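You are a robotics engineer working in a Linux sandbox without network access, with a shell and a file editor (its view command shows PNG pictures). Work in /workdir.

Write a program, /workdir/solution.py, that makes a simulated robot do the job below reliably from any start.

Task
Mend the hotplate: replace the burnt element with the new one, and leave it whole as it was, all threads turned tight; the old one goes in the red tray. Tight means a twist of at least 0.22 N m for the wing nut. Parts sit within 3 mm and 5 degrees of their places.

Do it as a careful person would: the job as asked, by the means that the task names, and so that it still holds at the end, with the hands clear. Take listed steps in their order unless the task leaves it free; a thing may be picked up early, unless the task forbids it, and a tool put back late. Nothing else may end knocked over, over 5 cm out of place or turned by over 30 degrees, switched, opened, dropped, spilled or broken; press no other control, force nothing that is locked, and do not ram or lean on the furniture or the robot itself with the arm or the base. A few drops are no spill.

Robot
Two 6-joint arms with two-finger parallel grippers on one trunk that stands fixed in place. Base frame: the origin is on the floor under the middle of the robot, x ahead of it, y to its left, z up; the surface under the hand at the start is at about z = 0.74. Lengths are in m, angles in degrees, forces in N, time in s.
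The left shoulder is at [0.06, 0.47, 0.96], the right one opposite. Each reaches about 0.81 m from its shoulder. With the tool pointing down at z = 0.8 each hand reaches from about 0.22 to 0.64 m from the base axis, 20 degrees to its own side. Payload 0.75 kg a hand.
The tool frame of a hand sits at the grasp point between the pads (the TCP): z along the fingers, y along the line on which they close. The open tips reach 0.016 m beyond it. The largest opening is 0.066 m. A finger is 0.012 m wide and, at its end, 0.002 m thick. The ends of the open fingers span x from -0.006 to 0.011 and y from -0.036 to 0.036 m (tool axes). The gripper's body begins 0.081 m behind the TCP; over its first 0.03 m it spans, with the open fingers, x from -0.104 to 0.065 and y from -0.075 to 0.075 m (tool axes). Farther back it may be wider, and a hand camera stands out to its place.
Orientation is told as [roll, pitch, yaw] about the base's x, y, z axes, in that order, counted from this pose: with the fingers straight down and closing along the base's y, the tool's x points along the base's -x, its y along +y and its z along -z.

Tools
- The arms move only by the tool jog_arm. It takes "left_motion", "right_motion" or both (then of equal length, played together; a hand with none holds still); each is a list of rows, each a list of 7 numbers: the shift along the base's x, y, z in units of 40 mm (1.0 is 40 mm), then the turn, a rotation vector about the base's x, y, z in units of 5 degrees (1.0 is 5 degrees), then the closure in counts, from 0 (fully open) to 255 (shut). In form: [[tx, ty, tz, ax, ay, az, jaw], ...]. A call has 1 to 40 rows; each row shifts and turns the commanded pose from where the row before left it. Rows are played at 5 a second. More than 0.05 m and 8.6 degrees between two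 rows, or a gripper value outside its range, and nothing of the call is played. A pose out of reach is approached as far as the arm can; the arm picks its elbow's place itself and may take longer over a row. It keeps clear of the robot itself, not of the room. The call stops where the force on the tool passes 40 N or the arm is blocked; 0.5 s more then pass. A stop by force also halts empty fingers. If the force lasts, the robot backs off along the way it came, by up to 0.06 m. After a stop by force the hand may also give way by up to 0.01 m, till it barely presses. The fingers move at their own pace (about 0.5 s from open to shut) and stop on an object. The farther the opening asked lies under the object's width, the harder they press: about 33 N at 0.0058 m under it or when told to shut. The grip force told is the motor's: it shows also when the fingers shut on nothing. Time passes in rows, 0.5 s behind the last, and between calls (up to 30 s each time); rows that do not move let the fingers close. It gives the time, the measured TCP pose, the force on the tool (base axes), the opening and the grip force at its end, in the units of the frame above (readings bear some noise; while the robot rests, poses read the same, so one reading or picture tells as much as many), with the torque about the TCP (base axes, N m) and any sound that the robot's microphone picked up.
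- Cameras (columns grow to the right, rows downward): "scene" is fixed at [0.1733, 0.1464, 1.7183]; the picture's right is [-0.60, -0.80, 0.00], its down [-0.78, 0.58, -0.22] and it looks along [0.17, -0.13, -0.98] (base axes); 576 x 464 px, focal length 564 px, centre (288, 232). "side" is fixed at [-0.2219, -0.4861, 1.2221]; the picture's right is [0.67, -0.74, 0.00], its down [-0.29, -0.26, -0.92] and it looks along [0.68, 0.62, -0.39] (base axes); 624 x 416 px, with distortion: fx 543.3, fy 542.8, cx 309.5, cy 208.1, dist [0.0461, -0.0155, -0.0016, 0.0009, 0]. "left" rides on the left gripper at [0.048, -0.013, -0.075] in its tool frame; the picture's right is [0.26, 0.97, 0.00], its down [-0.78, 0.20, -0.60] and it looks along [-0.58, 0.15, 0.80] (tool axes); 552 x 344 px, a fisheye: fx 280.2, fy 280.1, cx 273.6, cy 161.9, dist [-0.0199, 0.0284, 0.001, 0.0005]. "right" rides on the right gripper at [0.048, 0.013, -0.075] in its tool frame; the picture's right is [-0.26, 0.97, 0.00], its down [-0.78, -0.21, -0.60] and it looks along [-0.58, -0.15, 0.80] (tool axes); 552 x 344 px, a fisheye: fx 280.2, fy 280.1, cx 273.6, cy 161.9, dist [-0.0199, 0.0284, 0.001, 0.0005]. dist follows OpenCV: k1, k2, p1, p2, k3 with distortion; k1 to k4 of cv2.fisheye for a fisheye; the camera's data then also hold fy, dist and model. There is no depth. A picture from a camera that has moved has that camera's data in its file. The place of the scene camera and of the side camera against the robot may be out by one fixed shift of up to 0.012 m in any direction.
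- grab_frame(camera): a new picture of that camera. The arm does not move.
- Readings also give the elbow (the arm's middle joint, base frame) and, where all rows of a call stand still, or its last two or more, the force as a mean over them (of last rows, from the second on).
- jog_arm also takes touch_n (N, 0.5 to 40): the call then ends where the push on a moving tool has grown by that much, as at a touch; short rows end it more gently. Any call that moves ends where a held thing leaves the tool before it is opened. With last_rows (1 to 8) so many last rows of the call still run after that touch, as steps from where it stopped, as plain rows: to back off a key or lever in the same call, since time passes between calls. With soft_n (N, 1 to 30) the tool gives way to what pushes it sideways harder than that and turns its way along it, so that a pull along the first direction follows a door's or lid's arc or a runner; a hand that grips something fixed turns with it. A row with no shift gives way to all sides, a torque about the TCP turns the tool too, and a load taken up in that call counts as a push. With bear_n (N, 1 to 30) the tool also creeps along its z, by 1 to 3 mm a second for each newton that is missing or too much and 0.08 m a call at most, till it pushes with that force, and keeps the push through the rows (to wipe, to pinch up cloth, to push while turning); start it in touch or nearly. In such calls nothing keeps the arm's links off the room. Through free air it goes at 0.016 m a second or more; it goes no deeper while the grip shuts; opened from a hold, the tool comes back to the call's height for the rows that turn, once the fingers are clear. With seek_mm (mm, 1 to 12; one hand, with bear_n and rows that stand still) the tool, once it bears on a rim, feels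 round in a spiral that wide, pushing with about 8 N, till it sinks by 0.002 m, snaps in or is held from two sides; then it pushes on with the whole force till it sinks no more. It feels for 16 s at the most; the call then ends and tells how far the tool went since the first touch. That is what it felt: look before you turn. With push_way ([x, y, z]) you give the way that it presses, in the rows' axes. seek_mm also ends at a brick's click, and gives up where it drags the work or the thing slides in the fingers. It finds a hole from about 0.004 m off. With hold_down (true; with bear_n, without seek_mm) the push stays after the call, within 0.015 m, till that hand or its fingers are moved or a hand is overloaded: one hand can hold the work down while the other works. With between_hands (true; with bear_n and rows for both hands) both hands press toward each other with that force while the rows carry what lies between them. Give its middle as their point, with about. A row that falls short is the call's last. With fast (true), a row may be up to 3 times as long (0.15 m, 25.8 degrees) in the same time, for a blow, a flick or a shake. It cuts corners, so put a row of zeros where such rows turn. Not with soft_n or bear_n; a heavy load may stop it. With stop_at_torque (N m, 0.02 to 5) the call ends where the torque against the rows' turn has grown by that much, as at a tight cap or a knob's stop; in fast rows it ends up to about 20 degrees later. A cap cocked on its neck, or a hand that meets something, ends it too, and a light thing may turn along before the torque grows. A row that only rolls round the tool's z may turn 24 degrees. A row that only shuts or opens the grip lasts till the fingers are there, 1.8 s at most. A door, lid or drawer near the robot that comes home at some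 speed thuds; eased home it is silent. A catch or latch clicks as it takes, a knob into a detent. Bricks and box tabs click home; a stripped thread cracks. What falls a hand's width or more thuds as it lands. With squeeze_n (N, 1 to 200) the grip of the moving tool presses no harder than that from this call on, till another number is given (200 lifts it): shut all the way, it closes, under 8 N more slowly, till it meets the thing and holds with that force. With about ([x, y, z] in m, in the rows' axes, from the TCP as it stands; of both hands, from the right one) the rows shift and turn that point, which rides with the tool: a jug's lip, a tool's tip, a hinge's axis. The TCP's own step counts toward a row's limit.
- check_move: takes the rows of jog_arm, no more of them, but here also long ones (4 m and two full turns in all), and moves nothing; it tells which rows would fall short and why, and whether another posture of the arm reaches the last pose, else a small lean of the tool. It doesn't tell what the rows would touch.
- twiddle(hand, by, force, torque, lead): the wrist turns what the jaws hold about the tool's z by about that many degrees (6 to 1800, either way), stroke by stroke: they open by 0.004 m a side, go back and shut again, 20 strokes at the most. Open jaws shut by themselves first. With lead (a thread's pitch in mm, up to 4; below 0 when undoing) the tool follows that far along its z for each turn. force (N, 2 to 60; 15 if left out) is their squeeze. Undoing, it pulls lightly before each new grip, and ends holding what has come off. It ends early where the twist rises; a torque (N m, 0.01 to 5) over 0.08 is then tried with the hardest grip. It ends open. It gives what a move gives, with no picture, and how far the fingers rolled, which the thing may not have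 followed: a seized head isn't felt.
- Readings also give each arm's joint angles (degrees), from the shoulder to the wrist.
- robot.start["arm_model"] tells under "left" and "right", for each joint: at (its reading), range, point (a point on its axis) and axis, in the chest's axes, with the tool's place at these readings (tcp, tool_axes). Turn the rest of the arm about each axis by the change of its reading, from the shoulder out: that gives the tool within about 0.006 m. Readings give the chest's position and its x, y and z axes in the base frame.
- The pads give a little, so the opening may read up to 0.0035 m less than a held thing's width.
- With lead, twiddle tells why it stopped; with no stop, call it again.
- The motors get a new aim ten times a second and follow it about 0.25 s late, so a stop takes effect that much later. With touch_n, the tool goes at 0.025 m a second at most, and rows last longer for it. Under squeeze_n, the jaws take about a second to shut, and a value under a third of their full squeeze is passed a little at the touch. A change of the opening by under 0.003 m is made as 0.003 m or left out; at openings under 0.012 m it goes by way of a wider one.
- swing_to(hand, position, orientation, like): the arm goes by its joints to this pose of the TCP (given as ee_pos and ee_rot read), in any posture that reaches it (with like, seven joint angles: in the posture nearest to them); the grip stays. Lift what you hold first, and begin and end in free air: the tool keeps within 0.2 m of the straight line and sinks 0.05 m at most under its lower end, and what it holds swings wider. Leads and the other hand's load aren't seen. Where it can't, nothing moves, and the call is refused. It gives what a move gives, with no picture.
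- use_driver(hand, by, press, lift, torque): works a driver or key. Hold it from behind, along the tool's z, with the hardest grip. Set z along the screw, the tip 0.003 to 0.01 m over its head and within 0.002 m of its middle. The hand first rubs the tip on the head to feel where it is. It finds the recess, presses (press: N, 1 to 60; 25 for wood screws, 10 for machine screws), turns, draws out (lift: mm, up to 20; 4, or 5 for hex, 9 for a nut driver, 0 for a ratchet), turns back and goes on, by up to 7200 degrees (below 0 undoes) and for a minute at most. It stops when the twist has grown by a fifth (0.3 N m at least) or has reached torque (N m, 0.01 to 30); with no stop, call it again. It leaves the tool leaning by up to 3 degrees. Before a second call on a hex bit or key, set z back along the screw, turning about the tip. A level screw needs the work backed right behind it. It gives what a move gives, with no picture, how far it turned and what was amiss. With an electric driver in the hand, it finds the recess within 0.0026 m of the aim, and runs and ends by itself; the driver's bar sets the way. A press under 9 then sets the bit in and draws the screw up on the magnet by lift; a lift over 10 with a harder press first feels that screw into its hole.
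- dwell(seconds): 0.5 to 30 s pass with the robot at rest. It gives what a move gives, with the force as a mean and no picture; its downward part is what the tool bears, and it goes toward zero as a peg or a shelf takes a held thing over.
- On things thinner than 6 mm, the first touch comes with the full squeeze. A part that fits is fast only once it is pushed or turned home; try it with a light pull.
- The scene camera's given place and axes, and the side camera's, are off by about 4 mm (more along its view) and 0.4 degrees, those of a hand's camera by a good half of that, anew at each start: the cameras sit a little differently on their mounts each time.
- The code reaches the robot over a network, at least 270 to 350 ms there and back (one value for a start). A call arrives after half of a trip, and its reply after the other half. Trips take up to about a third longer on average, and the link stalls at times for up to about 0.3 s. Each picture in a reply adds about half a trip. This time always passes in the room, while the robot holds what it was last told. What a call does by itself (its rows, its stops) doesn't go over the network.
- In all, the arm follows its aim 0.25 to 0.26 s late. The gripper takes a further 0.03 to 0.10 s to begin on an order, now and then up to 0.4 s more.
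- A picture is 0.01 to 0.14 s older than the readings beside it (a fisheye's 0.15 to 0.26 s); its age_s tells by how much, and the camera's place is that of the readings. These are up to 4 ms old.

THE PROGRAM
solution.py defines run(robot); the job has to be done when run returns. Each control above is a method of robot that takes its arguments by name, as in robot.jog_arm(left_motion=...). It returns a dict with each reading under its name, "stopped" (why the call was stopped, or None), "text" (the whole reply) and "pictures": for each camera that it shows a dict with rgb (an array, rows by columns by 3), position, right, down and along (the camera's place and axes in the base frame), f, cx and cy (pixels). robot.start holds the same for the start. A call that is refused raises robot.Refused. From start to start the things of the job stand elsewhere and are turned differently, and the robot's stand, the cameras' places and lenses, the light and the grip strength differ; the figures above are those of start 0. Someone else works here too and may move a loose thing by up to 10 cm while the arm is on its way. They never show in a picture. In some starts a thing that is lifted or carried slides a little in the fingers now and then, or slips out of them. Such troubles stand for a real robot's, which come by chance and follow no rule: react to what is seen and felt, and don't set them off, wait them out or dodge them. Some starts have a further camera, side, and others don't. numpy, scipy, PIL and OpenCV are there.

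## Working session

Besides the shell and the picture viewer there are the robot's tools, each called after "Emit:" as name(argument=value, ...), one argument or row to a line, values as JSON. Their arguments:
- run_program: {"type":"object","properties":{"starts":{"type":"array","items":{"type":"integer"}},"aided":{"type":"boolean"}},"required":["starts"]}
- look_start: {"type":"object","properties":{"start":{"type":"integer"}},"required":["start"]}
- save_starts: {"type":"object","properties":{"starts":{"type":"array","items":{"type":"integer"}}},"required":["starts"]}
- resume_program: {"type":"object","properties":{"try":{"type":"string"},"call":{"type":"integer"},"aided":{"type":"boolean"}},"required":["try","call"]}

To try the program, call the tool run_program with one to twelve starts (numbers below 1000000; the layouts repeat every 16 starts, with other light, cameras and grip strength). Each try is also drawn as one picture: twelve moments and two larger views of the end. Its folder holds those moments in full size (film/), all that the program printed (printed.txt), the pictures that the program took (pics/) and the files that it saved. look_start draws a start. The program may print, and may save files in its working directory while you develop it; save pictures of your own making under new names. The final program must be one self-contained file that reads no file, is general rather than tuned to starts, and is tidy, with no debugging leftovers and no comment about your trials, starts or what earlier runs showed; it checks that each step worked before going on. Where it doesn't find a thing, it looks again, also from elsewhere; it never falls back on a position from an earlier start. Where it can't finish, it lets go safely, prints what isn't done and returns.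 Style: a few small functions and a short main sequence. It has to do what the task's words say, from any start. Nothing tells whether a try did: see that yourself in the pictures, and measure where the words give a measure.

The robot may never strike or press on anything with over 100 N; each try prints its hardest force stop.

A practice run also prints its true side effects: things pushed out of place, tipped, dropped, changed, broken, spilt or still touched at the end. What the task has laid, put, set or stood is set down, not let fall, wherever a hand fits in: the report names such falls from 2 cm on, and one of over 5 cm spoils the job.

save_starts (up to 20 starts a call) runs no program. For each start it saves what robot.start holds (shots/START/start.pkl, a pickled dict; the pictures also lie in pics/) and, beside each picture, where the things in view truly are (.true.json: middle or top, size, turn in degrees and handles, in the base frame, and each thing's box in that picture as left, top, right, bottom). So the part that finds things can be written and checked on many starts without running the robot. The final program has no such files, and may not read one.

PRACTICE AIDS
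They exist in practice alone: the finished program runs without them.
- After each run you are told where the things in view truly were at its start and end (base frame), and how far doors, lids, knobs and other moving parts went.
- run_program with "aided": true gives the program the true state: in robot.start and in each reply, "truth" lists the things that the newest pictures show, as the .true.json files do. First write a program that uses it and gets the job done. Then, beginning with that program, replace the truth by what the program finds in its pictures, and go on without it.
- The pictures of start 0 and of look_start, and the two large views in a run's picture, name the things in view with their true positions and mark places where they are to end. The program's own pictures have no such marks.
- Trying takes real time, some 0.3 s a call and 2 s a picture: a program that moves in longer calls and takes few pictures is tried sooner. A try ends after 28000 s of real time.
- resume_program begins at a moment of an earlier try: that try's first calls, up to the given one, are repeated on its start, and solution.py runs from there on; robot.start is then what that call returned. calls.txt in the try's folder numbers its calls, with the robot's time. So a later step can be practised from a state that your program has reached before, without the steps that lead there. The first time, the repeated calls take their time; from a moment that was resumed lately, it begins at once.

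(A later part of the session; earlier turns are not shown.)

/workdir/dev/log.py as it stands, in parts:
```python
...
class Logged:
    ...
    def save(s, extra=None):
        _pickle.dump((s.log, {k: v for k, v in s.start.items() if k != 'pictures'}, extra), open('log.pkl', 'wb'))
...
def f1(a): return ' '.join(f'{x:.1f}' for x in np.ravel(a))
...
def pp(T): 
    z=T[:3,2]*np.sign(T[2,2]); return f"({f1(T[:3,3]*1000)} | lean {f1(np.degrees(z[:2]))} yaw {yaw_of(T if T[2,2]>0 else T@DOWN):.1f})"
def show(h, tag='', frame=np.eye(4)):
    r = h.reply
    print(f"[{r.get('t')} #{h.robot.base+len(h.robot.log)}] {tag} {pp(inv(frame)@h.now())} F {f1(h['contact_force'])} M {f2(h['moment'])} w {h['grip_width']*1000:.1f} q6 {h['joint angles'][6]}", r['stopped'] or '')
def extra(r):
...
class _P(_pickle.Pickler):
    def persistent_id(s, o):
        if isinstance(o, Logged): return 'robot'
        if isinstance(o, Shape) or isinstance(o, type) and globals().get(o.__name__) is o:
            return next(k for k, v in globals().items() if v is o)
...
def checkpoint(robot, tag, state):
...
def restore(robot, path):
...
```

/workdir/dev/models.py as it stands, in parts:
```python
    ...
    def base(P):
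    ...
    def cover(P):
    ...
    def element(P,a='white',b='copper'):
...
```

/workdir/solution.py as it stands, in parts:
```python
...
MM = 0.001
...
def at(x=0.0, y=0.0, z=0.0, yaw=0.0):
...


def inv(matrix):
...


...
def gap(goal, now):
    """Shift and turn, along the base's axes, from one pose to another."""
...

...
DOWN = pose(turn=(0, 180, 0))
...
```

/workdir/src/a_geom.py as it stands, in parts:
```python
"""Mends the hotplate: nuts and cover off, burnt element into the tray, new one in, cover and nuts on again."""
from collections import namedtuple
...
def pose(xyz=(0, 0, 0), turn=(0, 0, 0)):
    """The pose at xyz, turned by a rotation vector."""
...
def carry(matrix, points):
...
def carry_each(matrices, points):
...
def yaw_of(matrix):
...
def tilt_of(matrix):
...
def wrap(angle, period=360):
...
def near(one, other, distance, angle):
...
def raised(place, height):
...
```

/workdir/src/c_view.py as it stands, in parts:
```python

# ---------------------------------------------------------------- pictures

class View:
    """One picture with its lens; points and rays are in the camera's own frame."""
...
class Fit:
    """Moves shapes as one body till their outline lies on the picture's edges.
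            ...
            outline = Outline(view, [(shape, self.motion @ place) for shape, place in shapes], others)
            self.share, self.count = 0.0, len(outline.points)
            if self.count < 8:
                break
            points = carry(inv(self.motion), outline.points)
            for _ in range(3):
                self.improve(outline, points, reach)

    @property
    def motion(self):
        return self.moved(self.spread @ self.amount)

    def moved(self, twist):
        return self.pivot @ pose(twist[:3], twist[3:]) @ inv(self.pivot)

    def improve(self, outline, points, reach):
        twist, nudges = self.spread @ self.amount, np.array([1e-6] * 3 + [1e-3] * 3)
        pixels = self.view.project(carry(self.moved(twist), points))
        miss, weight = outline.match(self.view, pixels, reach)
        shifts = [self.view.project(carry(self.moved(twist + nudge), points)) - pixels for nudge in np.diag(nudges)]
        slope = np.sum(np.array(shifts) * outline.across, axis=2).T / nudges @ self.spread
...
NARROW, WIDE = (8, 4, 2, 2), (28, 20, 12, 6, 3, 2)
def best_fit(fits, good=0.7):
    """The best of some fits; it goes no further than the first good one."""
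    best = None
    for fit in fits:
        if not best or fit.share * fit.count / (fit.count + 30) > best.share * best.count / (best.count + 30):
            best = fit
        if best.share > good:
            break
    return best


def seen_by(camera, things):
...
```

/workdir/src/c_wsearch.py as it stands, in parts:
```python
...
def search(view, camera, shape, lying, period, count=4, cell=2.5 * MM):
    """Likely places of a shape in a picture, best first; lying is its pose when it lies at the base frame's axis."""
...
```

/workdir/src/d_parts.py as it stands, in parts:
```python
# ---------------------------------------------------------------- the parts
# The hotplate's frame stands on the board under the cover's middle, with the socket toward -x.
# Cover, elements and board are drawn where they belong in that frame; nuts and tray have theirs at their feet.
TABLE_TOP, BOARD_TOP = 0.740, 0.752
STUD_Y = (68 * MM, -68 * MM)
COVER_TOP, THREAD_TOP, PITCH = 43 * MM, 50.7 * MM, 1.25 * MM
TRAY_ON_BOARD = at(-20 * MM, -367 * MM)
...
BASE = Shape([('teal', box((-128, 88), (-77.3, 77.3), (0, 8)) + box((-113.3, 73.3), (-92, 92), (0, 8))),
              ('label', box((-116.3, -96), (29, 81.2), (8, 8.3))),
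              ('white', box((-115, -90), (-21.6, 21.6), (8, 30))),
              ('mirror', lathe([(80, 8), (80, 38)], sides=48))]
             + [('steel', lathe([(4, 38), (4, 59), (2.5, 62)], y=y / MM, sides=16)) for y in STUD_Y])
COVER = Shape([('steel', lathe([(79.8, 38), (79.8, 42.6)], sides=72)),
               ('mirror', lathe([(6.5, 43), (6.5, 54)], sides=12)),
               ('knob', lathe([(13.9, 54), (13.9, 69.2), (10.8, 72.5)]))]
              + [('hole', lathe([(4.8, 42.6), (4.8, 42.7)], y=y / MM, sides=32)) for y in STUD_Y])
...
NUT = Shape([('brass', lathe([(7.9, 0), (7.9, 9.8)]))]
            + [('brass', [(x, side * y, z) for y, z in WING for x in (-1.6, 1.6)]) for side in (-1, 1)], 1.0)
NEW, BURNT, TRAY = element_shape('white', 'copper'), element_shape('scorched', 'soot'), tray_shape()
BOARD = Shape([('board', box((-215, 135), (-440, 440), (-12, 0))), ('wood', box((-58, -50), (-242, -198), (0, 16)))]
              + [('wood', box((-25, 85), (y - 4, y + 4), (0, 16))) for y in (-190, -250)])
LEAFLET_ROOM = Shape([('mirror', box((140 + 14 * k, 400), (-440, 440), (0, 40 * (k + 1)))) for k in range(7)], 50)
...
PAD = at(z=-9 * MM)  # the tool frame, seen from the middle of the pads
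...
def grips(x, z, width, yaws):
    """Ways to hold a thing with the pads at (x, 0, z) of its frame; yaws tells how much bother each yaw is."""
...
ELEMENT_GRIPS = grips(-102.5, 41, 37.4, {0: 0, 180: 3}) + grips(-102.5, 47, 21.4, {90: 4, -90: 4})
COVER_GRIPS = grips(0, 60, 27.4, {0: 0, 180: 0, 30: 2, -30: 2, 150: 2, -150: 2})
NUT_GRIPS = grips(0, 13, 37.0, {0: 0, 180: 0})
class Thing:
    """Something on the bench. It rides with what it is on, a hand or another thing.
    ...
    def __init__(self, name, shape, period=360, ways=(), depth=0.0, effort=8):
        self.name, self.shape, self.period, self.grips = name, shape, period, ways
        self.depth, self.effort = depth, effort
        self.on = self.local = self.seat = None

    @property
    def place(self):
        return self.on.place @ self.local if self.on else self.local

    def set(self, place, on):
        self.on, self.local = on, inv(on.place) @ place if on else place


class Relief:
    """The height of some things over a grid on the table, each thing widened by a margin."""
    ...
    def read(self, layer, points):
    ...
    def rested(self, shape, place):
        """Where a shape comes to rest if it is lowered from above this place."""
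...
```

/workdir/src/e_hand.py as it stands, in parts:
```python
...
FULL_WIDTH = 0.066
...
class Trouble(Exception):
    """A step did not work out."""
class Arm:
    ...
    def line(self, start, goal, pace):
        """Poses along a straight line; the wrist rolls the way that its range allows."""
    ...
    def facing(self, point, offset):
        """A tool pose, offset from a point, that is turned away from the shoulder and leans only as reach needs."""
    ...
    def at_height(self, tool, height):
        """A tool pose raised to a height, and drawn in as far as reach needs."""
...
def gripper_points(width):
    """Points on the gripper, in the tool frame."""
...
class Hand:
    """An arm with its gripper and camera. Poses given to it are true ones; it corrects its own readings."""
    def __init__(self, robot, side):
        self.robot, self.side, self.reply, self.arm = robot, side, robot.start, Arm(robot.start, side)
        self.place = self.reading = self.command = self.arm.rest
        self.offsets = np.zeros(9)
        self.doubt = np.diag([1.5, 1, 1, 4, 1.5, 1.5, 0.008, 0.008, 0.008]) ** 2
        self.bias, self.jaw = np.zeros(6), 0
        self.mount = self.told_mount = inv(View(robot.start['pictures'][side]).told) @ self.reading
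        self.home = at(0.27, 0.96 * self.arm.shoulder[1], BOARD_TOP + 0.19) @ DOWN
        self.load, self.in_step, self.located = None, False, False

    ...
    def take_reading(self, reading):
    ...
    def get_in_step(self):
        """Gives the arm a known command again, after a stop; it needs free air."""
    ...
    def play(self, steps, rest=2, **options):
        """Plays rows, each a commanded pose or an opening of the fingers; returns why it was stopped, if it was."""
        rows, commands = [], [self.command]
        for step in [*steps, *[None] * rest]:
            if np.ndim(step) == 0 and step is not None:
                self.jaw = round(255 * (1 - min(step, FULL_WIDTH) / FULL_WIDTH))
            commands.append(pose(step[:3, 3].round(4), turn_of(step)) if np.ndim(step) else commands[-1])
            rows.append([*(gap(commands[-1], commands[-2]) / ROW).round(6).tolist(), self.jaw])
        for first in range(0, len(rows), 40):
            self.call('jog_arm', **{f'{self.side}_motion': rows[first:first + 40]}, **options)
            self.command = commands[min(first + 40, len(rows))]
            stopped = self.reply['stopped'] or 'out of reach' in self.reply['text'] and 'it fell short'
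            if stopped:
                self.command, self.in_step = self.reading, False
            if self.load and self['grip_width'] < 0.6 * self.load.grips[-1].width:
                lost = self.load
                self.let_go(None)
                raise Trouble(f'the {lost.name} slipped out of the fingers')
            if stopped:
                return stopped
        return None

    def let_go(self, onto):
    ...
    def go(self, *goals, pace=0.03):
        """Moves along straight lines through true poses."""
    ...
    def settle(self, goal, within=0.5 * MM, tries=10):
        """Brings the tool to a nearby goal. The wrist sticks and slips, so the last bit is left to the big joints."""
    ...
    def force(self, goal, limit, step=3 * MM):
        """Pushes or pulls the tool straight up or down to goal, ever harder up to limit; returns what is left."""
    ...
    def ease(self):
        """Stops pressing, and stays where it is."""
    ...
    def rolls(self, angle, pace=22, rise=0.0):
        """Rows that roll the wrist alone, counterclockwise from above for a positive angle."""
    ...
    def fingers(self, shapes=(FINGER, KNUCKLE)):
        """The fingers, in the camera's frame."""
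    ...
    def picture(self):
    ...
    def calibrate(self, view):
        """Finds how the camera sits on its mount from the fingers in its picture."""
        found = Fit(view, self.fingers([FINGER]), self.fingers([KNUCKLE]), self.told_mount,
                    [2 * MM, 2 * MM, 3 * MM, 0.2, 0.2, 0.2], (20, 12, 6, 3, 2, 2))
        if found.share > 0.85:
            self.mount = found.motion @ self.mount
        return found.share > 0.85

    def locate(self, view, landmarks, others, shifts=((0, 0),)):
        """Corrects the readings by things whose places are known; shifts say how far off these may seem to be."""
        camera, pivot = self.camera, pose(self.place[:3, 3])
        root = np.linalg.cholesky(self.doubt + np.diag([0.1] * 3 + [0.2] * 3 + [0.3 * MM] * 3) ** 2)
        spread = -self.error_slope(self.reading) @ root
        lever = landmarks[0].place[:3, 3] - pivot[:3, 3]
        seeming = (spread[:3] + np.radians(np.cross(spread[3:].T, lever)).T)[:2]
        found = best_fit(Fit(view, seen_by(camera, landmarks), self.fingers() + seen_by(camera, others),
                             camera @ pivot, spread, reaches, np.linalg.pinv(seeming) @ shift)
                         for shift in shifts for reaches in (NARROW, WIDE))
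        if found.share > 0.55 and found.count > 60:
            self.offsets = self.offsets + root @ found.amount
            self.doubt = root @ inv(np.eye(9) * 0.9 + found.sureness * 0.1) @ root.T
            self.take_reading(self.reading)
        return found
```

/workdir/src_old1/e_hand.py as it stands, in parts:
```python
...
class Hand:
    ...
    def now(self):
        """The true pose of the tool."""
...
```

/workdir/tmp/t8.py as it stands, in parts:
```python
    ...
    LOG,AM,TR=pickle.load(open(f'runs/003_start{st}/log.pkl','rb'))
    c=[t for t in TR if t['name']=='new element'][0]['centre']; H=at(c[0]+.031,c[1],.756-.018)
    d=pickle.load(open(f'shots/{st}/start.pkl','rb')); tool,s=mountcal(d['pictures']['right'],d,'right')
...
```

```bash
cd /workdir && python3 - <<'E'
s=open('src/c_view.py').read()
s=s.replace('''    def moved(self, twist):''','''    @property
    def merit(self):
        return self.share * self.count / (self.count + 30)

    def moved(self, twist):''')
s=s.replace('''        if not best or fit.share * fit.count / (fit.count + 30) > best.share * best.count / (best.count + 30):
''','''        if not best or fit.merit > best.merit + 0.03:
''').replace("        if best.share > good:\n","        if best.share > good and best.count > 40:\n")
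open('src/c_view.py','w').write(s)
s=open('src/e_hand.py').read()
s=s.replace("self.load, self.in_step, self.located = None, False, False","self.load = self.hold = None\n        self.in_step = self.calibrated = self.located = False")
s=s.replace("0.6 * self.load.grips[-1].width","self.hold.width - 6 * MM")
s=s.replace('''        if found.share > 0.85:
            self.mount = found.motion @ self.mount
        return found.share > 0.85
''','''        if found.share > 0.85:
            self.mount, self.calibrated = found.motion @ self.mount, True
''')
s=s.replace("            self.take_reading(self.reading)\n        return found","            self.take_reading(self.reading)\n            self.located = True\n        return found")
open('src/e_hand.py','w').write(s)
E
cat > src/f_bench.py <<'E'


# ---------------------------------------------------------------- what is where

VANTAGE = at(50 * MM, 0, -140 * MM)  # the tool frame, seen from a point that its camera is to see well
IN_HAND = [3 * MM, 0.6 * MM, 3 * MM, 2, 7, 3]  # how far off things may be: along and about their own axes
ON_SEAT = [0.8 * MM, 0.8 * MM, 2 * MM, 1, 1, 10]
STANDING = [8 * MM, 8 * MM, 0.3 * MM, 0.2, 0.2, 6]
LYING = [8 * MM, 8 * MM, 4 * MM, 5, 5, 8]


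class Bench:
    """The things and the hands, and the ways of seeing where the things are."""

    def __init__(self, robot):
        self.robot, self.hands = robot, (Hand(robot, 'left'), Hand(robot, 'right'))
        self.base, self.tray, self.board = Thing('hotplate', BASE), Thing('tray', TRAY, 180), Thing('board', BOARD)
        self.cover = Thing('cover', COVER, 180, COVER_GRIPS, 21 * MM)
        self.burnt = Thing('burnt element', BURNT, 360, ELEMENT_GRIPS, 13 * MM, 30)
        self.new = Thing('new element', NEW, 360, ELEMENT_GRIPS, 13 * MM, 28)
        self.nuts = [Thing(f'{side} wing nut', NUT, 180, NUT_GRIPS, 12 * MM) for side in ('left', 'right')]
        self.parts = [self.burnt, self.new, self.cover, *self.nuts]
        for part, seat in zip(self.parts, [at()] * 3 + [at(0, y, COVER_TOP) for y in STUD_Y]):
            part.seat = seat
            if part is not self.new:
                part.on, part.local = self.base, seat
        self.leaflet = Thing('leaflet', LEAFLET_ROOM)
        self.leaflet.on, self.leaflet.local = self.board, at()

    def things(self, *but):
        """The things whose places are known."""
        return [thing for thing in (self.board, self.base, self.tray, *self.parts)
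                if thing not in but and thing.place is not None]

    def relief(self, margin, *but):
        return Relief([self.leaflet] * (self.board.place is not None) + self.things(*but), margin)

    def holder(self, thing):
        return thing.on if thing.on in self.hands else None

    def guesses(self, thing, view, camera):
        """Poses to try for a thing, the likeliest first, each with how far off it may be."""
        if thing is self.board:
            yield from ((place, STANDING) for place in (self.base.place, self.tray.place @ inv(TRAY_ON_BOARD)))
            return
        if thing.on is self.base:
            turns = (0, 30, -30, 60, -60, 90) if thing in self.nuts else (0,)
            yield from ((thing.place @ at(yaw=turn), ON_SEAT) for turn in turns)
        elif thing.place is not None:
            yield thing.place, LYING if thing.grips else STANDING
        ground = self.relief(0, thing)
        twins = [part for part in self.things(thing) if thing.grips and part.grips is thing.grips]
        for place in search(view, camera, thing.shape, thing.lying, thing.period):
            if thing.place is not None and abs(wrap(yaw_of(place) - yaw_of(thing.place))) > thing.period / 2:
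                place = place @ at(yaw=180)
            if not any(np.linalg.norm(gap(place, twin.place)[:2]) < 15 * MM for twin in twins):
                yield (ground.rested(thing.shape, place), LYING) if thing.grips else (place, STANDING)

    def find(self, thing, view, camera, blockers=()):
        """Looks for a thing that no hand holds; returns whether it was found."""
        others = [*blockers, *seen_by(camera, [other for other in self.things(thing) if other.on is not thing])]
        found = best_fit(Fit(view, [(thing.shape, camera @ place)], others, camera @ place, spread, reaches)
                         for place, spread in self.guesses(thing, view, camera) for reaches in (NARROW, WIDE))
        if not found or found.merit < 0.42 and thing is not self.board:
            return False
        self.record(thing, inv(camera) @ found.motion @ found.pivot)
        return True

    def record(self, thing, place):
        """Notes a thing's place; a part that is on its seat rides with the hotplate."""
        thing.set(place, None)
        if thing.seat is not None:
            off = inv(self.base.place @ thing.seat) @ place
            if thing in self.nuts and np.linalg.norm(off[:2, 3]) < 4 * MM and -6 * MM < off[2, 3] < 15 * MM:
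                thing.on, thing.local = self.base, thing.seat @ at(z=off[2, 3], yaw=yaw_of(off))
            elif np.linalg.norm(off[:2, 3]) < 4 * MM and off[2, 3] < thing.depth and abs(yaw_of(off)) < 6:
                thing.set(place, self.base)

    def find_in_hand(self, hand, view):
        """Sees how the load lies in the fingers; returns whether it was found."""
        load, pads = hand.load, hand.place @ inv(PAD)
        slides = [at()] + [pose((x, 0, z), (0, turn, 0)) for x, z, turn in
                           ((0, 0, 12), (0, 0, -12), (0, 6 * MM, 0), (5 * MM, 0, 0), (-5 * MM, 0, 0))]
        others = hand.fingers() + seen_by(hand.camera, self.things(load))
        found = best_fit(Fit(view, seen_by(hand.camera @ pads @ slide @ inv(pads), [load]), others,
                             hand.camera @ pads @ slide, IN_HAND, reaches)
                         for slide in slides for reaches in (NARROW, WIDE))
        if found.merit > 0.42:
            load.set(inv(hand.camera) @ found.motion @ found.pivot @ inv(pads) @ load.place, hand)
        return found.merit > 0.42

    def landmark(self, point):
        return min(self.base, self.tray, key=lambda thing: np.linalg.norm(thing.place[:3, 3] - point))

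    def look(self, hand, thing=None):
        """Takes a picture from a hand, to see where the hand is and then where the thing is."""
        view, mark = hand.picture(), self.landmark(hand.place[:3, 3])
        if not hand.calibrated and not hand.load:
            hand.calibrate(view)
        marks = [mark] + [self.cover] * (self.cover.on is mark and self.cover is not thing)
        if not hand.located:
            places = search(view, hand.camera, mark.shape, mark.lying, mark.period)
            hand.locate(view, marks, self.things(*marks), [gap(place, mark.place)[:2] for place in places])
            if not hand.located:
                raise Trouble(f'the {hand.side} camera does not see the {mark.name}')
        if hand.load is not self.cover and np.linalg.norm(gap(mark.place, hand.place)[:2]) < 0.24:
            found = hand.locate(view, marks, self.things(*marks))
            if found.count > 150 and found.share < 0.4:
                raise Trouble(f'the {mark.name} is not where it was')
        if thing and not (self.find_in_hand(hand, view) if thing is hand.load
                          else self.find(thing, view, hand.camera, hand.fingers())):
            raise Trouble(f'the {hand.side} camera does not see the {thing.name}')

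    def sights(self):
        """Pictures of the bench: from the fixed cameras with the arms out of the way, and then from the hands."""
        self.park(*self.hands)
        for name in ('scene', 'side'):
            if name in self.robot.start['pictures']:
                view = View(self.robot.grab_frame(camera=name)['pictures'][name])
                yield view, inv(view.told), []
        for hand in self.hands:
            for x, share in [] if hand.load else [(0.42, 0.8), (0.42, 0.4), (0.38, 0.0)]:
                self.travel(hand, hand.arm.facing(np.array([x, share * hand.arm.shoulder[1], BOARD_TOP + 0.05]),
                                                  VANTAGE))
                view = hand.picture()
                yield view, hand.camera, hand.fingers()
            self.park(hand)

    def survey(self):
        """Finds everything that is neither held nor on its seat."""
        missing = [self.base, self.tray, self.board] + [part for part in self.parts if part.on is None]
        for sight in self.sights():
            for thing in list(missing):
                ready = thing in (self.base, self.tray) or self.base not in missing and self.tray not in missing
                if ready and self.find(thing, *sight):
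                    missing.remove(thing)
            if not missing:
                return
        raise Trouble('no camera sees the ' + ' or the '.join(thing.name for thing in missing))

    def travel(self, hand, goal):
        """Takes a hand, with its load, up, over everything on the way, and down to goal."""
        if goal is not hand.home:
            self.park(*(other for other in self.hands if other is not hand))
        points = gripper_points(float(hand['grip_width']))
        if hand.load:
            points = np.vstack([points, carry(hand.load.local, hand.load.shape.sketch)])
        path = np.array([hand.place] + hand.arm.line(hand.place, goal, 0.01))
        height = np.max(path[:, 2, 3] + self.relief(12 * MM, hand.load).dip(carry_each(path, points))) + 16 * MM
        rise = hand.arm.at_height(hand.place, height)
        if not hand.in_step and rise[2, 3] > hand.place[2, 3]:
            hand.go(rise, pace=0.015)
        hand.get_in_step()
        if height > goal[2, 3]:
            hand.go(rise, hand.arm.at_height(goal, height))
            hand.go(goal, pace=0.012)
        else:
            hand.go(rise, goal)

    def park(self, *hands):
        for hand in hands:
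            if not near(hand.place, hand.home, 0.05, 20):
                self.travel(hand, hand.home)

    def inspect(self, hand, thing):
        """Has a hand see a thing from above; first the hand finds out where it is itself, if it hasn't yet."""
        if not hand.load:
            hand.grip(FULL_WIDTH)
        middle = carry(thing.place, thing.shape.sketch.mean(axis=0))
        if not hand.located:
            self.travel(hand, hand.arm.facing(raised(self.landmark(middle).place, 0.06)[:3, 3], VANTAGE))
            self.look(hand)
        self.travel(hand, hand.arm.facing(middle, VANTAGE))
        self.look(hand, thing)
E
cat > src/g_move.py <<'E'


# ---------------------------------------------------------------- moving things

SPARE = 18 * MM  # how much wider than a thing the fingers open
Leg = namedtuple('Leg', 'hand grip place last')


def free_spots(bench, thing, margin):
    """The poses in which a thing would lie on the bare board."""
    spots = np.array([bench.board.place @ at(x, y, -BOARD_TOP, yaw) @ thing.lying
                      for x in np.arange(-0.19, 0.12, 0.02) for y in np.arange(-0.41, 0.42, 0.02)
                      for yaw in range(0, thing.period, 15)])
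    relief = bench.relief(margin, thing)
    return spots[relief.read(relief.bare, carry_each(spots, thing.shape.sketch)).all(axis=1)]


def strains(options, places, relief, seated):
    """How awkward each hand and grip is with the thing at each place; infinite if out of reach or blocked."""
    table = []
    for hand, grip in options:
        tools = places @ grip.tool
        strain = hand.arm.strain(tools) + grip.bother * (2.5 if seated else 0.3)
        within = np.isfinite(strain)
        dip = relief.dip(carry_each(tools[within], gripper_points(grip.width + SPARE)))
        strain[within] += np.where(dip < 4 * MM, (np.maximum(dip + 2 * MM, 0) / (1.5 * MM)) ** 2, np.inf)
        table.append(strain)
    return np.array(table)


def plan(bench, thing, goals, onto, dislike):
    """The first leg of the best way for a thing to one of the goals: straight there, or by a free spot."""
    relief, holder = bench.relief(3 * MM, thing), bench.holder(thing)
    options = [(hand, grip) for hand in bench.hands for grip in thing.grips]
    start = strains(options, thing.place[None], relief, thing.on is bench.base)
    if holder:
        options.append((holder, holder.hold._replace(tool=inv(thing.local))))
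        start = np.append(start + np.inf, [[0]], axis=0)
    end = strains(options, goals, relief, onto is bench.base) + dislike
    direct = start + end
    best, last, places = direct, True, goals
    if direct.min() > 6:
        spots = free_spots(bench, thing, 12 * MM)
        between = strains(options, spots, relief, False)
        relayed = start + between + (between + end.min(axis=1, keepdims=True)).min(axis=0) + 6
        if relayed.min(initial=np.inf) < direct.min():
            best, last, places = relayed, False, spots
    if not np.isfinite(best.min()):
        raise Trouble(f'no hand can bring the {thing.name} to its place')
    option, place = np.unravel_index(best.argmin(), best.shape)
    return Leg(*options[option], places[place], last)


def take(bench, hand, thing, grip):
    """Grips a thing and lifts it clear; returns False if it turned out to lie elsewhere."""
    planned = thing.place
    hand.grip(grip.width + SPARE)
    bench.travel(hand, thing.place @ grip.tool @ at(z=-40 * MM))
    bench.look(hand, thing)
    if not near(thing.place, planned, 15 * MM, 12):
        return False
    hand.go(thing.place @ grip.tool @ at(z=-6 * MM), pace=0.008)
    bench.look(hand, thing)
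    if not near(thing.place @ grip.tool, hand.place, 15 * MM, 12):
        raise Trouble(f'the {thing.name} has moved')
    hand.settle(thing.place @ grip.tool, 0.7 * MM)
    if abs(hand.grip(0) - grip.width) > 3 * MM:
        raise Trouble(f'the fingers missed the {thing.name}')
    was_on, hand.load, hand.hold = thing.on, thing, grip
    thing.set(thing.place, hand)
    if was_on is bench.base and hand.force(raised(hand.place, thing.depth), thing.effort) > 3 * MM:
        hand.ease()
        hand.let_go(was_on)
        raise Trouble(f'the {thing.name} does not come off')
    hand.go(hand.arm.at_height(hand.place, hand.place[2, 3] + 15 * MM), pace=0.006)
    bench.look(hand, thing)
    return True


def put(bench, hand, place, onto):
    """Sets the load down at a place, or presses it onto its seat there, and lets go."""
    thing, seat = hand.load, onto is bench.base
    depth, effort, within = (thing.depth, thing.effort, 0.5 * MM) if seat else (2 * MM, 5, 1.5 * MM)

    def tool(height):
        return raised(place, height) @ inv(thing.local)

    bench.travel(hand, hand.arm.at_height(tool(0), tool(depth + 22 * MM)[2, 3]))
    bench.look(hand, thing)
    hand.go(tool(depth + 5 * MM), pace=0.006)
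    bench.look(hand, thing)
    hand.settle(tool(depth + 3 * MM), within)
    if hand.force(tool(-5 * MM), effort) > 8 * MM and seat:
        hand.go(tool(depth + 8 * MM), pace=0.006)
        raise Trouble(f'the {thing.name} does not go onto its seat')
    hand.ease()
    hand.let_go(None)
    bench.record(thing, place)
    hand.grip(hand.hold.width + SPARE)
    hand.go(hand.arm.at_height(hand.place, hand.place[2, 3] + 35 * MM), pace=0.008)
    bench.look(hand, thing)


def move(bench, thing, goals, onto=None, dislike=0.0):
    """Brings a thing to one of the goals, which are poses on another thing or in the base frame."""
    def next_leg():
        return plan(bench, thing, onto.place @ goals if onto else goals, onto, dislike)

    for _ in range(5):
        leg = next_leg()
        if not bench.holder(thing):
            if np.linalg.norm(gap(leg.hand.place, thing.place @ leg.grip.tool)[:3]) > 0.05:
                bench.inspect(leg.hand, thing)
                leg = next_leg()
            if not take(bench, leg.hand, thing, leg.grip):
                continue
        put(bench, leg.hand, leg.place, onto if leg.last else None)
        if leg.last:
            return
    raise Trouble(f'the {thing.name} does not get to its place')


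def set_aside(bench, thing):
    """Lays a thing on the board, close by but away from the middle, where the hands pass things to each other."""
    spots = free_spots(bench, thing, 28 * MM)
    middles = carry_each(spots, thing.shape.sketch).mean(axis=1)
    way = np.linalg.norm(middles - thing.place[:3, 3], axis=1)
    move(bench, thing, spots, dislike=12 * way + 60 * np.maximum(0, 0.24 - np.abs(middles[:, 1])))


# ---------------------------------------------------------------- turning nuts

HUB_WIDTH, WINGS_CLEAR = 14.5 * MM, 52 * MM
TIGHT = 0.55  # N m as read, which includes the wrist's own friction


def around(hand, nut, roll=0.0):
    """The tool pose with the finger tips beside a nut's hub."""
    return hand.arm.facing(carry(nut.place, (0, 0, 11.5 * MM)), PAD) @ at(yaw=-roll)


def reach_for(bench, nut):
    """Brings the nearer hand down around a nut on its stud."""
    hand = min(bench.hands, key=lambda hand: np.linalg.norm(hand.arm.shoulder - nut.place[:3, 3]))
    if not near(hand.place, around(hand, nut), 0.06, 90):
        bench.inspect(hand, nut)
    hand.grip(WINGS_CLEAR)
    bench.travel(hand, around(hand, nut) @ at(z=-35 * MM))
    bench.look(hand, nut)
    hand.go(around(hand, nut), pace=0.008)
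    return hand


def half_turn(bench, hand, nut, sense, pace=22, **options):
    """Grips a nut's hub across its wings and turns it up (1) or down (-1); returns whether that was stopped."""
    bench.look(hand, nut)
    if nut.on is not bench.base:
        raise Trouble(f'the {nut.name} is not on its stud')
    across = yaw_of(nut.place) + 90 - yaw_of(around(hand, nut) @ DOWN)
    start = wrap(across + 45 * sense, 180) - 45 * sense
    angle = 90 * sense - start
    hand.play(hand.rolls(start), rest=0)
    hand.settle(around(hand, nut, start), 0.8 * MM)
    if abs(hand.grip(0) - HUB_WIDTH) > 4 * MM:
        raise Trouble(f'the fingers missed the {nut.name}')
    rise = PITCH * angle / 360
    starting = sense < 0 and nut.local[2, 3] > THREAD_TOP - PITCH
    if hand.play(hand.rolls(angle, pace, rise - 3 * MM * starting), **options):
        return True
    nut.local = nut.local @ at(z=min(rise, THREAD_TOP - nut.local[2, 3]), yaw=angle)
    hand.play([WINGS_CLEAR, None, *hand.rolls(-90 * sense)])
    return False


def unscrew(bench, nut):
    hand, spare = reach_for(bench, nut), 4
    for _ in range(22):
        if half_turn(bench, hand, nut, 1):
            raise Trouble(f'the {nut.name} does not turn')
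        spare -= nut.local[2, 3] > THREAD_TOP - 0.6 * MM
        if not spare:
            break


def tighten(hand):
    """Turns on in small steps till the twist is there; returns whether it got there."""
    for _ in range(20):
        if hand.play(hand.rolls(-3)):
            break
        if hand['moment'][2] > TIGHT:
            return True
    return False


def screw_down(bench, nut):
    hand = reach_for(bench, nut)
    for _ in range(24):
        if half_turn(bench, hand, nut, -1, 22 if nut.local[2, 3] > COVER_TOP + 2.2 * MM else 8, stop_at_torque=0.2):
            break
    tight = hand['grip_width'] < WINGS_CLEAR / 2 and tighten(hand)
    nut.local = nut.local @ at(yaw=yaw_of(hand.place @ DOWN) + 90 - yaw_of(nut.place))
    hand.grip(WINGS_CLEAR)
    hand.go(around(hand, nut) @ at(z=-25 * MM), pace=0.008)
    bench.look(hand, nut)
    if not tight or nut.on is not bench.base or nut.local[2, 3] > COVER_TOP + 2 * MM:
        raise Trouble(f'the {nut.name} is not tight on the cover')
E
cat > src/h_job.py <<'E'


# ---------------------------------------------------------------- the job

def take_off(bench, part):
    if part in bench.nuts and part.on is bench.base:
        unscrew(bench, part)
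    if not bench.lies_free(part):
        set_aside(bench, part)


def discard(bench, element):
    goals = np.array([at(x * MM, 0, 4 * MM - BOARD_TOP, yaw) @ at(31 * MM) @ element.lying
                      for x in (0, -12, 12) for yaw in (0, 180)])
    if not bench.in_tray(element):
        move(bench, element, goals, bench.tray, np.repeat([0, 1, 1], 2))
    if not bench.in_tray(element):
        raise Trouble(f'the {element.name} does not lie in the tray')


def put_in(bench, part):
    move(bench, part, part.seat[None], bench.base)
    if part.on is not bench.base or not near(part.local, part.seat, 2.5 * MM, 3):
        raise Trouble(f'the {part.name} does not sit right')


def screw_on(bench, nut):
    if nut.on is not bench.base:
        start = raised(nut.seat, THREAD_TOP - COVER_TOP)
        move(bench, nut, np.array([start @ at(yaw=yaw) for yaw in range(0, 180, 15)]), bench.base)
    screw_down(bench, nut)


def back_off(bench):
    """Opens the hands that hold nothing and lifts them off the work."""
    for hand in bench.hands:
        if not near(hand.place, hand.home, 0.05, 20):
            if not hand.load:
                hand.grip(max(WINGS_CLEAR, float(hand['grip_width'])))
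            hand.go(hand.arm.at_height(hand.place, hand.place[2, 3] + 30 * MM), pace=0.008)


def attempt(bench, step, thing, tries=6):
    """Does a step; after trouble it takes a fresh look at the bench and tries again."""
    for number in range(tries):
        try:
            if number or bench.new.place is None:
                back_off(bench)
                bench.survey()
            step(bench, thing)
            return True
        except Trouble as trouble:
            print(f'Trouble: {trouble}.')
    return False


def finish(bench):
    """Sets down whatever is still held and takes the hands clear."""
    for hand in bench.hands:
        if hand.load:
            attempt(bench, set_aside, hand.load, 2)
    for _ in range(3):
        try:
            back_off(bench)
            return bench.park(*bench.hands)
        except Trouble as trouble:
            print(f'Trouble: {trouble}.')


def job(bench):
    return ([(take_off, part) for part in (*bench.nuts, bench.cover)] + [(discard, bench.burnt)]
            + [(put_in, part) for part in (bench.new, bench.cover)] + [(screw_on, nut) for nut in bench.nuts])


def run(robot):
    bench = Bench(robot)
    steps = job(bench)
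    while steps and attempt(bench, *steps[0]):
        steps.pop(0)
    finish(bench)
    for step, thing in steps:
        print(f'Not done: {step.__name__.replace("_", " ")} the {thing.name}.')
E
python3 - <<'E'
s=open('/workdir/src/d_parts.py').read()
s=s.replace('''        self.on = self.local = self.seat = None

    @property
    def place(self):
        return self.on.place @ self.local if self.on else self.local
''','''        self.on = self.local = self.seat = None
        self.lying = raised(Relief([]).rested(shape, at()), BOARD_TOP - TABLE_TOP)

    @property
    def place(self):
        """Its pose in the base frame, or None while that is unknown."""
        if self.on:
            return None if self.on.place is None else self.on.place @ self.local
        return self.local
''')
open('/workdir/src/d_parts.py','w').write(s)
s=open('/workdir/src/f_bench.py').read()
s=s.replace('''    def guesses(''','''    def lies_free(self, thing):
        """Whether a thing lies on the board, clear of the hotplate."""
        return thing.on is None and np.abs(carry(inv(self.base.place) @ thing.place, thing.shape.sketch)[:, :2]
                                           / (0.14, 0.105)).max(axis=1).min() > 1

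    def in_tray(self, thing):
        points = carry(inv(self.tray.place) @ thing.place, thing.shape.sketch)
        return thing.on is None and (np.abs(points) < (0.108, 0.066, 0.046)).all()

    def guesses(''',1)
open('/workdir/src/f_bench.py','w').write(s)
E
cat > dev/trace.py <<'E'


# ---- development only: trace
import time as _time
_T0=_time.time()
def _wrap(owner, name, after, before=None):
    f = owner[name] if isinstance(owner, dict) else getattr(owner, name)
    def g(*a, **k):
        st = before(*a, **k) if before else None
        r = f(*a, **k); after(st, r, *a, **k); return r
    g.__name__ = name
    if isinstance(owner, dict): owner[name] = g
    else: setattr(owner, name, g)
_B = [None]; _FITS = []
def _H():
    b = _B[0]; return b.base.place if b and b.base.place is not None else np.eye(4)
def _tr(name):
    r = getattr(_B[0].robot, 'last', {}); key = {'cover': 'plate cover', 'tray': 'red tray', 'board': 'repair board'}.get(name, 'wing nut' if 'nut' in name else name)
    return ' TRUE ' + str([(t.get('centre'), t['yaw'], t.get('tilt')) for t in r.get('truth', []) if t['name'] == key]) if 'truth' in r else ''
def _bf(fits, good=0.7, _f=best_fit):
    n = [0]
    def count():
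        for x in fits: n[0] += 1; yield x
    r = _f(count(), good); _FITS.append(f'{r.share:.2f}/{r.count}/n{n[0]}' if r else 'none'); return r
best_fit = _bf
def _d(a, b): return f1(gap(a, b) * ([1000] * 3 + [1] * 3)) if b is not None else '-'
def _n(): r = _B[0].robot; return r.base + len(r.log)
_wrap(Hand, 'locate', lambda st, r, h, v, marks, *a: print(f'     #{_n()} loc {h.side} {marks[0].name} {_FITS[-1]} d {_d(h.place, st)}'), lambda h, *a: h.place)
_wrap(Hand, 'calibrate', lambda st, r, h, v: print('     calibrated', h.side, h.calibrated, _d(h.mount, h.told_mount)))
_wrap(Bench, 'find', lambda st, r, b, t, *a: print(f'     #{_n()} find {t.name} {r} {_FITS[-1]} d {_d(t.place, st) if r else ""} at {pp(inv(_H()) @ t.place) if r and t is not b.base else pp(t.place) if r else ""} on {getattr(t.on, "name", None)}{_tr(t.name)}'), lambda b, t, *a: t.place)
_wrap(Bench, 'find_in_hand', lambda st, r, b, h, v: print(f'     #{_n()} held {h.load.name} {r} {_FITS[-1]} off {_d(inv(PAD @ inv(PAD)) @ PAD @ h.load.local @ h.hold.tool @ inv(PAD), at())} at {pp(inv(_H()) @ h.load.place)}{_tr(h.load.name)}'))
_wrap(Hand, 'settle', lambda st, r, h, goal, *a: show(h, f'settled {len(h.robot.log) - st} miss {_d(goal, h.place)}', _H()), lambda h, *a: len(h.robot.log))
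_wrap(Hand, 'force', lambda st, r, h, *a: show(h, f'forced {len(h.robot.log) - st} left {r * 1000:.1f}', _H()), lambda h, *a: len(h.robot.log))
_wrap(Hand, 'go', lambda st, r, h, *a, **k: show(h, f'{h.side} go miss {_d(a[-1], h.place)}', _H()))
_wrap(Hand, 'grip', lambda st, r, h, w: show(h, 'gripped', _H()) if not w else None)
_wrap(Hand, 'play', lambda st, r, h, *a, **k: (show(h, 'stroke' if k.get('stop_at_torque') else 'STOP', _H()), extra(h.reply) if r else 0) if r or k.get('stop_at_torque') else None)
_wrap(globals(), 'tighten', lambda st, r, h: show(h, f'tightened {r} in {len(h.robot.log) - st}', _H()), lambda h: len(h.robot.log))
_wrap(globals(), 'plan', lambda st, r, b, t, *a: print(f'  plan {t.name} {r.hand.side} w{r.grip.width * 1000:.0f} bother {r.grip.bother:.1f} from {pp(inv(_H()) @ t.place @ r.grip.tool)} to {pp(inv(_H()) @ r.place @ r.grip.tool)} last {r.last} {_time.process_time() - st:.1f}s'), lambda *a: _time.process_time())
def _att(bench, step, thing, *a, _f=attempt):
    if not a: checkpoint(bench.robot, f'{len(_STEPS)}', (bench, len(_STEPS))); _STEPS.append(0)
    print(f'== {step.__name__} {thing.name}  real {_time.time() - _T0:.0f}s cpu {_time.process_time():.0f}s'); return _f(bench, step, thing, *a)
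attempt = _att; _STEPS = []
RESUME = None; UPTO = None
def run(robot, _run=run):
    robot = Logged(robot)
    global Bench, job
    B, J = Bench, job
    first = 0
    if RESUME: _B[0], first = restore(robot, RESUME); _STEPS.extend([0] * first)
    else: _B[0] = B(robot)
    job = lambda b: J(b)[first:UPTO]
    try:
        b = _B[0]; steps = job(b)
        while steps and attempt(b, *steps[0]): steps.pop(0)
        finish(b); print('LEFT UNDONE', [(s.__name__, t.name) for s, t in steps], f'real {_time.time() - _T0:.0f}s cpu {_time.process_time():.0f}s')
    finally: robot.save()
E
python3 - <<'E'
s=open('/workdir/dev/log.py').read()
s=s.replace("h.now()","h.place")
s=s.replace("if isinstance(o, Shape) or isinstance(o, type)","if isinstance(o, Shape) or o is ELEMENT_GRIPS or o is NUT_GRIPS or o is COVER_GRIPS or isinstance(o, type)")
open('/workdir/dev/log.py','w').write(s)
E
cat > /tmp/t6.py <<'E'
import sys,time; sys.path.insert(0,'/workdir/dev')
from lib import *
import cv2, numpy as np, json, pickle
g=load('*.py'); exec(open('dev/log.py').read(),g); globals().update(g)
class R: pass
for s in range(16):
    r=R(); r.start=pickle.load(open(f'shots/{s}/start.pkl','rb'))
    T={t['name']:t for t in json.load(open(f'shots/{s}/pics/000_scene.true.json'))['things']}
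    b=Bench(r); c=T['repair board']['centre']; H=at(c[0]+.04,c[1],.752)
    b.base.set(H,None); b.board.set(H,None); b.tray.set(H@TRAY_ON_BOARD,None)
    n=T['new element']; p=at(*n['centre'][:2],.8,n['yaw']+90)@at(.031)
    b.new.set(b.relief(0,b.new).rested(NEW,p),None); print('layout',s,'new',pp(inv(H)@b.new.place),'tilt',round(tilt_of(b.new.place)),n['tilt'])
    def fake(bench,thing,goals,onto=None,dislike=0.):
        for k in range(4):
            t=time.time(); leg=plan(bench,thing,onto.place@goals if onto else goals,onto,dislike)
            print(f'   {thing.name[:9]} {leg.hand.side} w{leg.grip.width*1000:.0f} b{leg.grip.bother:.1f} {pp(inv(H)@thing.place@leg.grip.tool)} -> {pp(inv(H)@leg.place@leg.grip.tool)} {time.time()-t:.1f}s')
            bench.record(thing,leg.place)
            if leg.last: return
    g['move']=fake; g['screw_down']=lambda b,n:None
    def uns(b,n): n.local=raised(n.seat,.0077)@at(yaw=yaw_of(min(b.hands,key=lambda h:np.linalg.norm(h.arm.shoulder-n.place[:3,3])).arm.facing(n.place[:3,3],PAD)@DOWN))
    g['unscrew']=uns
    for step,th in job(b):
        try: step(b,th)
        except Trouble as e: print('   TROUBLE',e)
E
python3 /tmp/t6.py > /tmp/o.txt; grep -E "layout|burnt|new|TROU" /tmp/o.txt | cut -c1-170
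```

```text
layout 0 new (13.5 -211.6 -14.3 | lean 0.0 0.0 yaw 10.0) tilt 0 0
   burnt ele left w37 b0.0 (-102.5 0.0 50.0 | lean -0.0 -0.0 yaw 0.0) -> (-176.2 -247.7 32.1 | lean 1.2 4.6 yaw 75.0) 0.3s
   burnt ele right w37 b0.2 (-176.3 -248.3 32.1 | lean 0.2 0.7 yaw 75.0) -> (-90.7 -367.0 36.1 | lean 0.8 -0.0 yaw 0.0) 0.0s
   new eleme left w37 b0.0 (-87.4 -229.4 35.7 | lean -0.0 -0.0 yaw 10.0) -> (-102.5 0.0 50.0 | lean -0.0 -0.0 yaw 0.0) 0.0s
layout 1 new (30.0 -220.0 -14.3 | lean 0.0 0.0 yaw 0.0) tilt 0 0
   burnt ele left w37 b0.0 (-102.5 0.0 50.0 | lean -0.0 -0.0 yaw 0.0) -> (-180.6 -62.4 32.1 | lean 2.4 -4.1 yaw -60.0) 0.3s
   burnt ele right w37 b0.2 (-180.9 -61.9 32.1 | lean 0.4 -0.7 yaw -60.0) -> (-90.7 -367.0 36.1 | lean 0.8 -0.0 yaw 0.0) 0.0s
   new eleme right w37 b0.0 (-72.5 -220.0 35.7 | lean -0.0 -0.0 yaw 0.0) -> (-180.6 -142.4 32.1 | lean 2.4 -4.1 yaw -60.0) 0.3s
   new eleme left w37 b0.0 (-180.6 -142.4 32.1 | lean 2.4 -4.1 yaw -60.0) -> (-102.5 0.0 50.0 | lean -0.0 -0.0 yaw 0.0) 0.0s
layout 2 new (-5.2 -204.5 -14.3 | lean 0.0 0.0 yaw 16.0) tilt 0 0
   burnt ele left w37 b0.0 (-102.5 0.0 50.0 | lean -0.0 -0.0 yaw 0.0) -> (-176.2 -247.7 32.1 | lean 1.2 4.6 yaw 75.0) 0.3s
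   burnt ele right w37 b0.2 (-176.3 -248.3 32.1 | lean 0.2 0.7 yaw 75.0) -> (-90.7 -367.0 36.1 | lean 0.8 -0.0 yaw 0.0) 0.0s
   new eleme left w37 b0.0 (-103.7 -232.7 35.7 | lean -0.0 -0.0 yaw 16.0) -> (-102.5 0.0 50.0 | lean -0.0 -0.0 yaw 0.0) 0.0s
layout 3 new (30.0 -220.0 -14.3 | lean 0.0 0.0 yaw 0.0) tilt 0 0
   burnt ele left w37 b0.0 (-102.5 0.0 50.0 | lean -0.0 -0.0 yaw 0.0) -> (-150.0 -128.9 32.1 | lean -0.0 -4.8 yaw -90.0) 0.3s
   burnt ele right w37 b3.2 (-150.0 -128.3 32.1 | lean 0.0 -0.8 yaw 90.0) -> (50.7 -367.0 36.1 | lean -0.8 -0.0 yaw -0.0) 0.0s
   new eleme left w37 b0.0 (-72.5 -220.0 35.7 | lean -0.0 -0.0 yaw 0.0) -> (-102.5 0.0 50.0 | lean -0.0 -0.0 yaw 0.0) 0.0s
layout 4 new (30.0 -220.0 -14.3 | lean 0.0 0.0 yaw 0.0) tilt 0 0
   burnt ele left w37 b0.0 (-102.5 0.0 50.0 | lean -0.0 -0.0 yaw 0.0) -> (-180.6 -62.4 32.1 | lean 2.4 -4.1 yaw -60.0) 0.3s
   burnt ele right w37 b0.2 (-180.9 -61.9 32.1 | lean 0.4 -0.7 yaw -60.0) -> (-90.7 -367.0 36.1 | lean 0.8 -0.0 yaw 0.0) 0.0s
   new eleme right w37 b0.0 (-72.5 -220.0 35.7 | lean -0.0 -0.0 yaw 0.0) -> (-180.6 -142.4 32.1 | lean 2.4 -4.1 yaw -60.0) 0.3s
   new eleme left w37 b0.0 (-180.6 -142.4 32.1 | lean 2.4 -4.1 yaw -60.0) -> (-102.5 0.0 50.0 | lean -0.0 -0.0 yaw 0.0) 0.0s
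layout 5 new (-103.6 -163.3 -26.2 | lean 0.6 4.7 yaw 83.0) tilt 5 5
   burnt ele right w21 b10.8 (-102.5 -3.9 55.1 | lean -0.0 -25.1 yaw 90.0) -> (-89.7 -370.9 41.2 | lean 4.3 -25.1 yaw 87.7) 0.3s
   new eleme right w37 b0.2 (-115.6 -261.2 32.1 | lean 0.1 0.8 yaw 83.0) -> (-180.9 -141.9 32.1 | lean 0.4 -0.7 yaw -60.0) 0.3s
   new eleme left w37 b0.0 (-180.6 -142.4 32.1 | lean 2.4 -4.1 yaw -60.0) -> (-102.5 0.0 50.0 | lean -0.0 -0.0 yaw 0.0) 0.0s
layout 6 new (4.2 -195.7 -17.6 | lean -5.1 12.9 yaw -165.8) tilt 14 16
   burnt ele left w37 b0.0 (-102.5 0.0 50.0 | lean -0.0 -0.0 yaw 0.0) -> (-180.6 -142.4 32.1 | lean 2.4 -4.1 yaw -60.0) 0.3s
   burnt ele right w37 b0.2 (-180.9 -141.9 32.1 | lean 0.4 -0.7 yaw -60.0) -> (-90.7 -367.0 36.1 | lean 0.8 -0.0 yaw 0.0) 0.0s
   new eleme left w21 b10.8 (97.6 -154.4 38.2 | lean -10.4 35.3 yaw -77.3) -> (-127.8 -131.7 37.2 | lean -25.4 2.4 yaw -17.3) 0.3s
   new eleme left w37 b0.0 (-123.8 -132.3 32.1 | lean -1.2 -4.6 yaw -105.0) -> (-102.5 0.0 50.0 | lean -0.0 -0.0 yaw 0.0) 0.0s
layout 7 new (28.3 -184.1 -16.7 | lean -1.5 12.0 yaw 11.9) tilt 12 15
   burnt ele left w37 b0.0 (-102.5 0.0 50.0 | lean -0.0 -0.0 yaw 0.0) -> (-176.2 -132.3 32.1 | lean 1.2 -4.6 yaw -75.0) 0.2s
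   burnt ele right w37 b0.2 (-176.3 -131.7 32.1 | lean 0.2 -0.7 yaw -75.0) -> (-90.7 -367.0 36.1 | lean 0.8 -0.0 yaw 0.0) 0.0s
   new eleme left w37 b0.0 (-73.3 -194.8 34.0 | lean -1.5 12.0 yaw 11.9) -> (-102.5 0.0 50.0 | lean -0.0 -0.0 yaw 0.0) 0.0s
layout 8 new (36.5 -175.9 -17.2 | lean 0.7 14.3 yaw 3.8) tilt 14 15
   burnt ele left w37 b0.0 (-102.5 0.0 50.0 | lean -0.0 -0.0 yaw 0.0) -> (-180.6 -142.4 32.1 | lean 2.4 -4.1 yaw -60.0) 0.3s
   burnt ele right w37 b0.0 (-180.6 -142.4 32.1 | lean 2.4 -4.1 yaw -60.0) -> (-90.1 -367.0 36.1 | lean 4.8 -0.0 yaw 0.0) 0.0s
   new eleme left w37 b0.0 (-65.1 -170.2 34.2 | lean 0.7 14.3 yaw 3.8) -> (-102.5 0.0 50.0 | lean -0.0 -0.0 yaw 0.0) 0.0s
layout 9 new (30.0 -220.0 -14.3 | lean 0.0 0.0 yaw 0.0) tilt 0 0
   burnt ele left w37 b0.0 (-102.5 0.0 50.0 | lean -0.0 -0.0 yaw 0.0) -> (-180.6 -62.4 32.1 | lean 2.4 -4.1 yaw -60.0) 0.3s
   burnt ele right w37 b0.2 (-180.9 -61.9 32.1 | lean 0.4 -0.7 yaw -60.0) -> (-90.7 -367.0 36.1 | lean 0.8 -0.0 yaw 0.0) 0.0s
   new eleme right w37 b0.0 (-72.5 -220.0 35.7 | lean -0.0 -0.0 yaw 0.0) -> (-180.6 -102.4 32.1 | lean 2.4 -4.1 yaw -60.0) 0.3s
   new eleme left w37 b0.0 (-180.6 -102.4 32.1 | lean 2.4 -4.1 yaw -60.0) -> (-102.5 0.0 50.0 | lean -0.0 -0.0 yaw 0.0) 0.0s
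layout 10 new (-56.3 -173.3 -18.6 | lean -0.7 12.9 yaw 12.8) tilt 13 13
   burnt ele left w37 b0.0 (-102.5 0.0 50.0 | lean -0.0 -0.0 yaw 0.0) -> (-176.2 52.3 32.1 | lean 1.2 4.6 yaw 75.0) 0.3s
   burnt ele right w37 b3.6 (-176.9 49.5 31.9 | lean -3.6 -13.6 yaw 75.0) -> (-93.1 -367.0 35.9 | lean -14.1 -0.0 yaw 0.0) 0.3s
   new eleme left w37 b0.0 (-156.9 -184.6 34.1 | lean -0.7 12.9 yaw 12.8) -> (-102.5 0.0 50.0 | lean -0.0 -0.0 yaw 0.0) 0.0s
layout 11 new (30.0 -220.0 -14.3 | lean 0.0 0.0 yaw 0.0) tilt 0 0
   burnt ele right w37 b0.0 (-102.5 0.0 50.0 | lean -0.0 -0.0 yaw 0.0) -> (-90.1 -367.0 36.1 | lean 4.8 -0.0 yaw 0.0) 0.0s
   new eleme right w37 b0.0 (-72.5 -220.0 35.7 | lean -0.0 -0.0 yaw 0.0) -> (-102.5 0.0 50.0 | lean -0.0 -0.0 yaw 0.0) 0.0s
layout 12 new (5.3 -224.7 -12.3 | lean -0.1 3.1 yaw -95.0) tilt 3 3
   burnt ele left w37 b0.0 (-102.5 0.0 50.0 | lean -0.0 -0.0 yaw 0.0) -> (-180.6 -142.4 32.1 | lean 2.4 -4.1 yaw -60.0) 0.3s
   burnt ele right w37 b0.0 (-180.6 -142.4 32.1 | lean 2.4 -4.1 yaw -60.0) -> (-90.1 -367.0 36.1 | lean 4.8 -0.0 yaw 0.0) 0.0s
   new eleme left w37 b0.6 (14.3 -118.8 32.0 | lean 0.6 11.0 yaw -95.1) -> (-103.8 0.0 49.9 | lean -8.0 -0.0 yaw 0.0) 0.0s
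layout 13 new (30.0 -220.0 -14.3 | lean 0.0 0.0 yaw 0.0) tilt 0 0
   burnt ele left w37 b0.0 (-102.5 0.0 50.0 | lean -0.0 -0.0 yaw 0.0) -> (-180.6 -62.4 32.1 | lean 2.4 -4.1 yaw -60.0) 0.3s
   burnt ele right w37 b0.2 (-180.9 -61.9 32.1 | lean 0.4 -0.7 yaw -60.0) -> (-90.7 -367.0 36.1 | lean 0.8 -0.0 yaw 0.0) 0.0s
   new eleme right w37 b0.0 (-72.5 -220.0 35.7 | lean -0.0 -0.0 yaw 0.0) -> (-180.6 -122.4 32.1 | lean 2.4 -4.1 yaw -60.0) 0.3s
   new eleme left w37 b0.0 (-180.6 -122.4 32.1 | lean 2.4 -4.1 yaw -60.0) -> (-102.5 0.0 50.0 | lean -0.0 -0.0 yaw 0.0) 0.0s
layout 14 new (30.0 -220.0 -14.3 | lean 0.0 0.0 yaw 0.0) tilt 0 0
   burnt ele left w37 b0.0 (-102.5 0.0 50.0 | lean -0.0 -0.0 yaw 0.0) -> (-176.2 -247.7 32.1 | lean 1.2 4.6 yaw 75.0) 0.3s
   burnt ele right w37 b0.2 (-176.3 -248.3 32.1 | lean 0.2 0.7 yaw 75.0) -> (-90.7 -367.0 36.1 | lean 0.8 -0.0 yaw 0.0) 0.0s
   new eleme left w37 b0.0 (-72.5 -220.0 35.7 | lean -0.0 -0.0 yaw 0.0) -> (-102.5 0.0 50.0 | lean -0.0 -0.0 yaw 0.0) 0.0s
layout 15 new (-66.3 -229.7 -15.5 | lean -1.2 0.8 yaw -4.0) tilt 1 2
   burnt ele right w21 b10.8 (-102.5 -3.9 55.1 | lean -0.0 -25.1 yaw 90.0) -> (-89.7 -370.9 41.2 | lean 4.3 -25.1 yaw 87.7) 0.3s
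   new eleme left w37 b0.6 (-170.9 -221.7 32.0 | lean -9.2 1.4 yaw -3.9) -> (-103.8 0.0 49.9 | lean -8.0 -0.0 yaw 0.0) 0.0s
```

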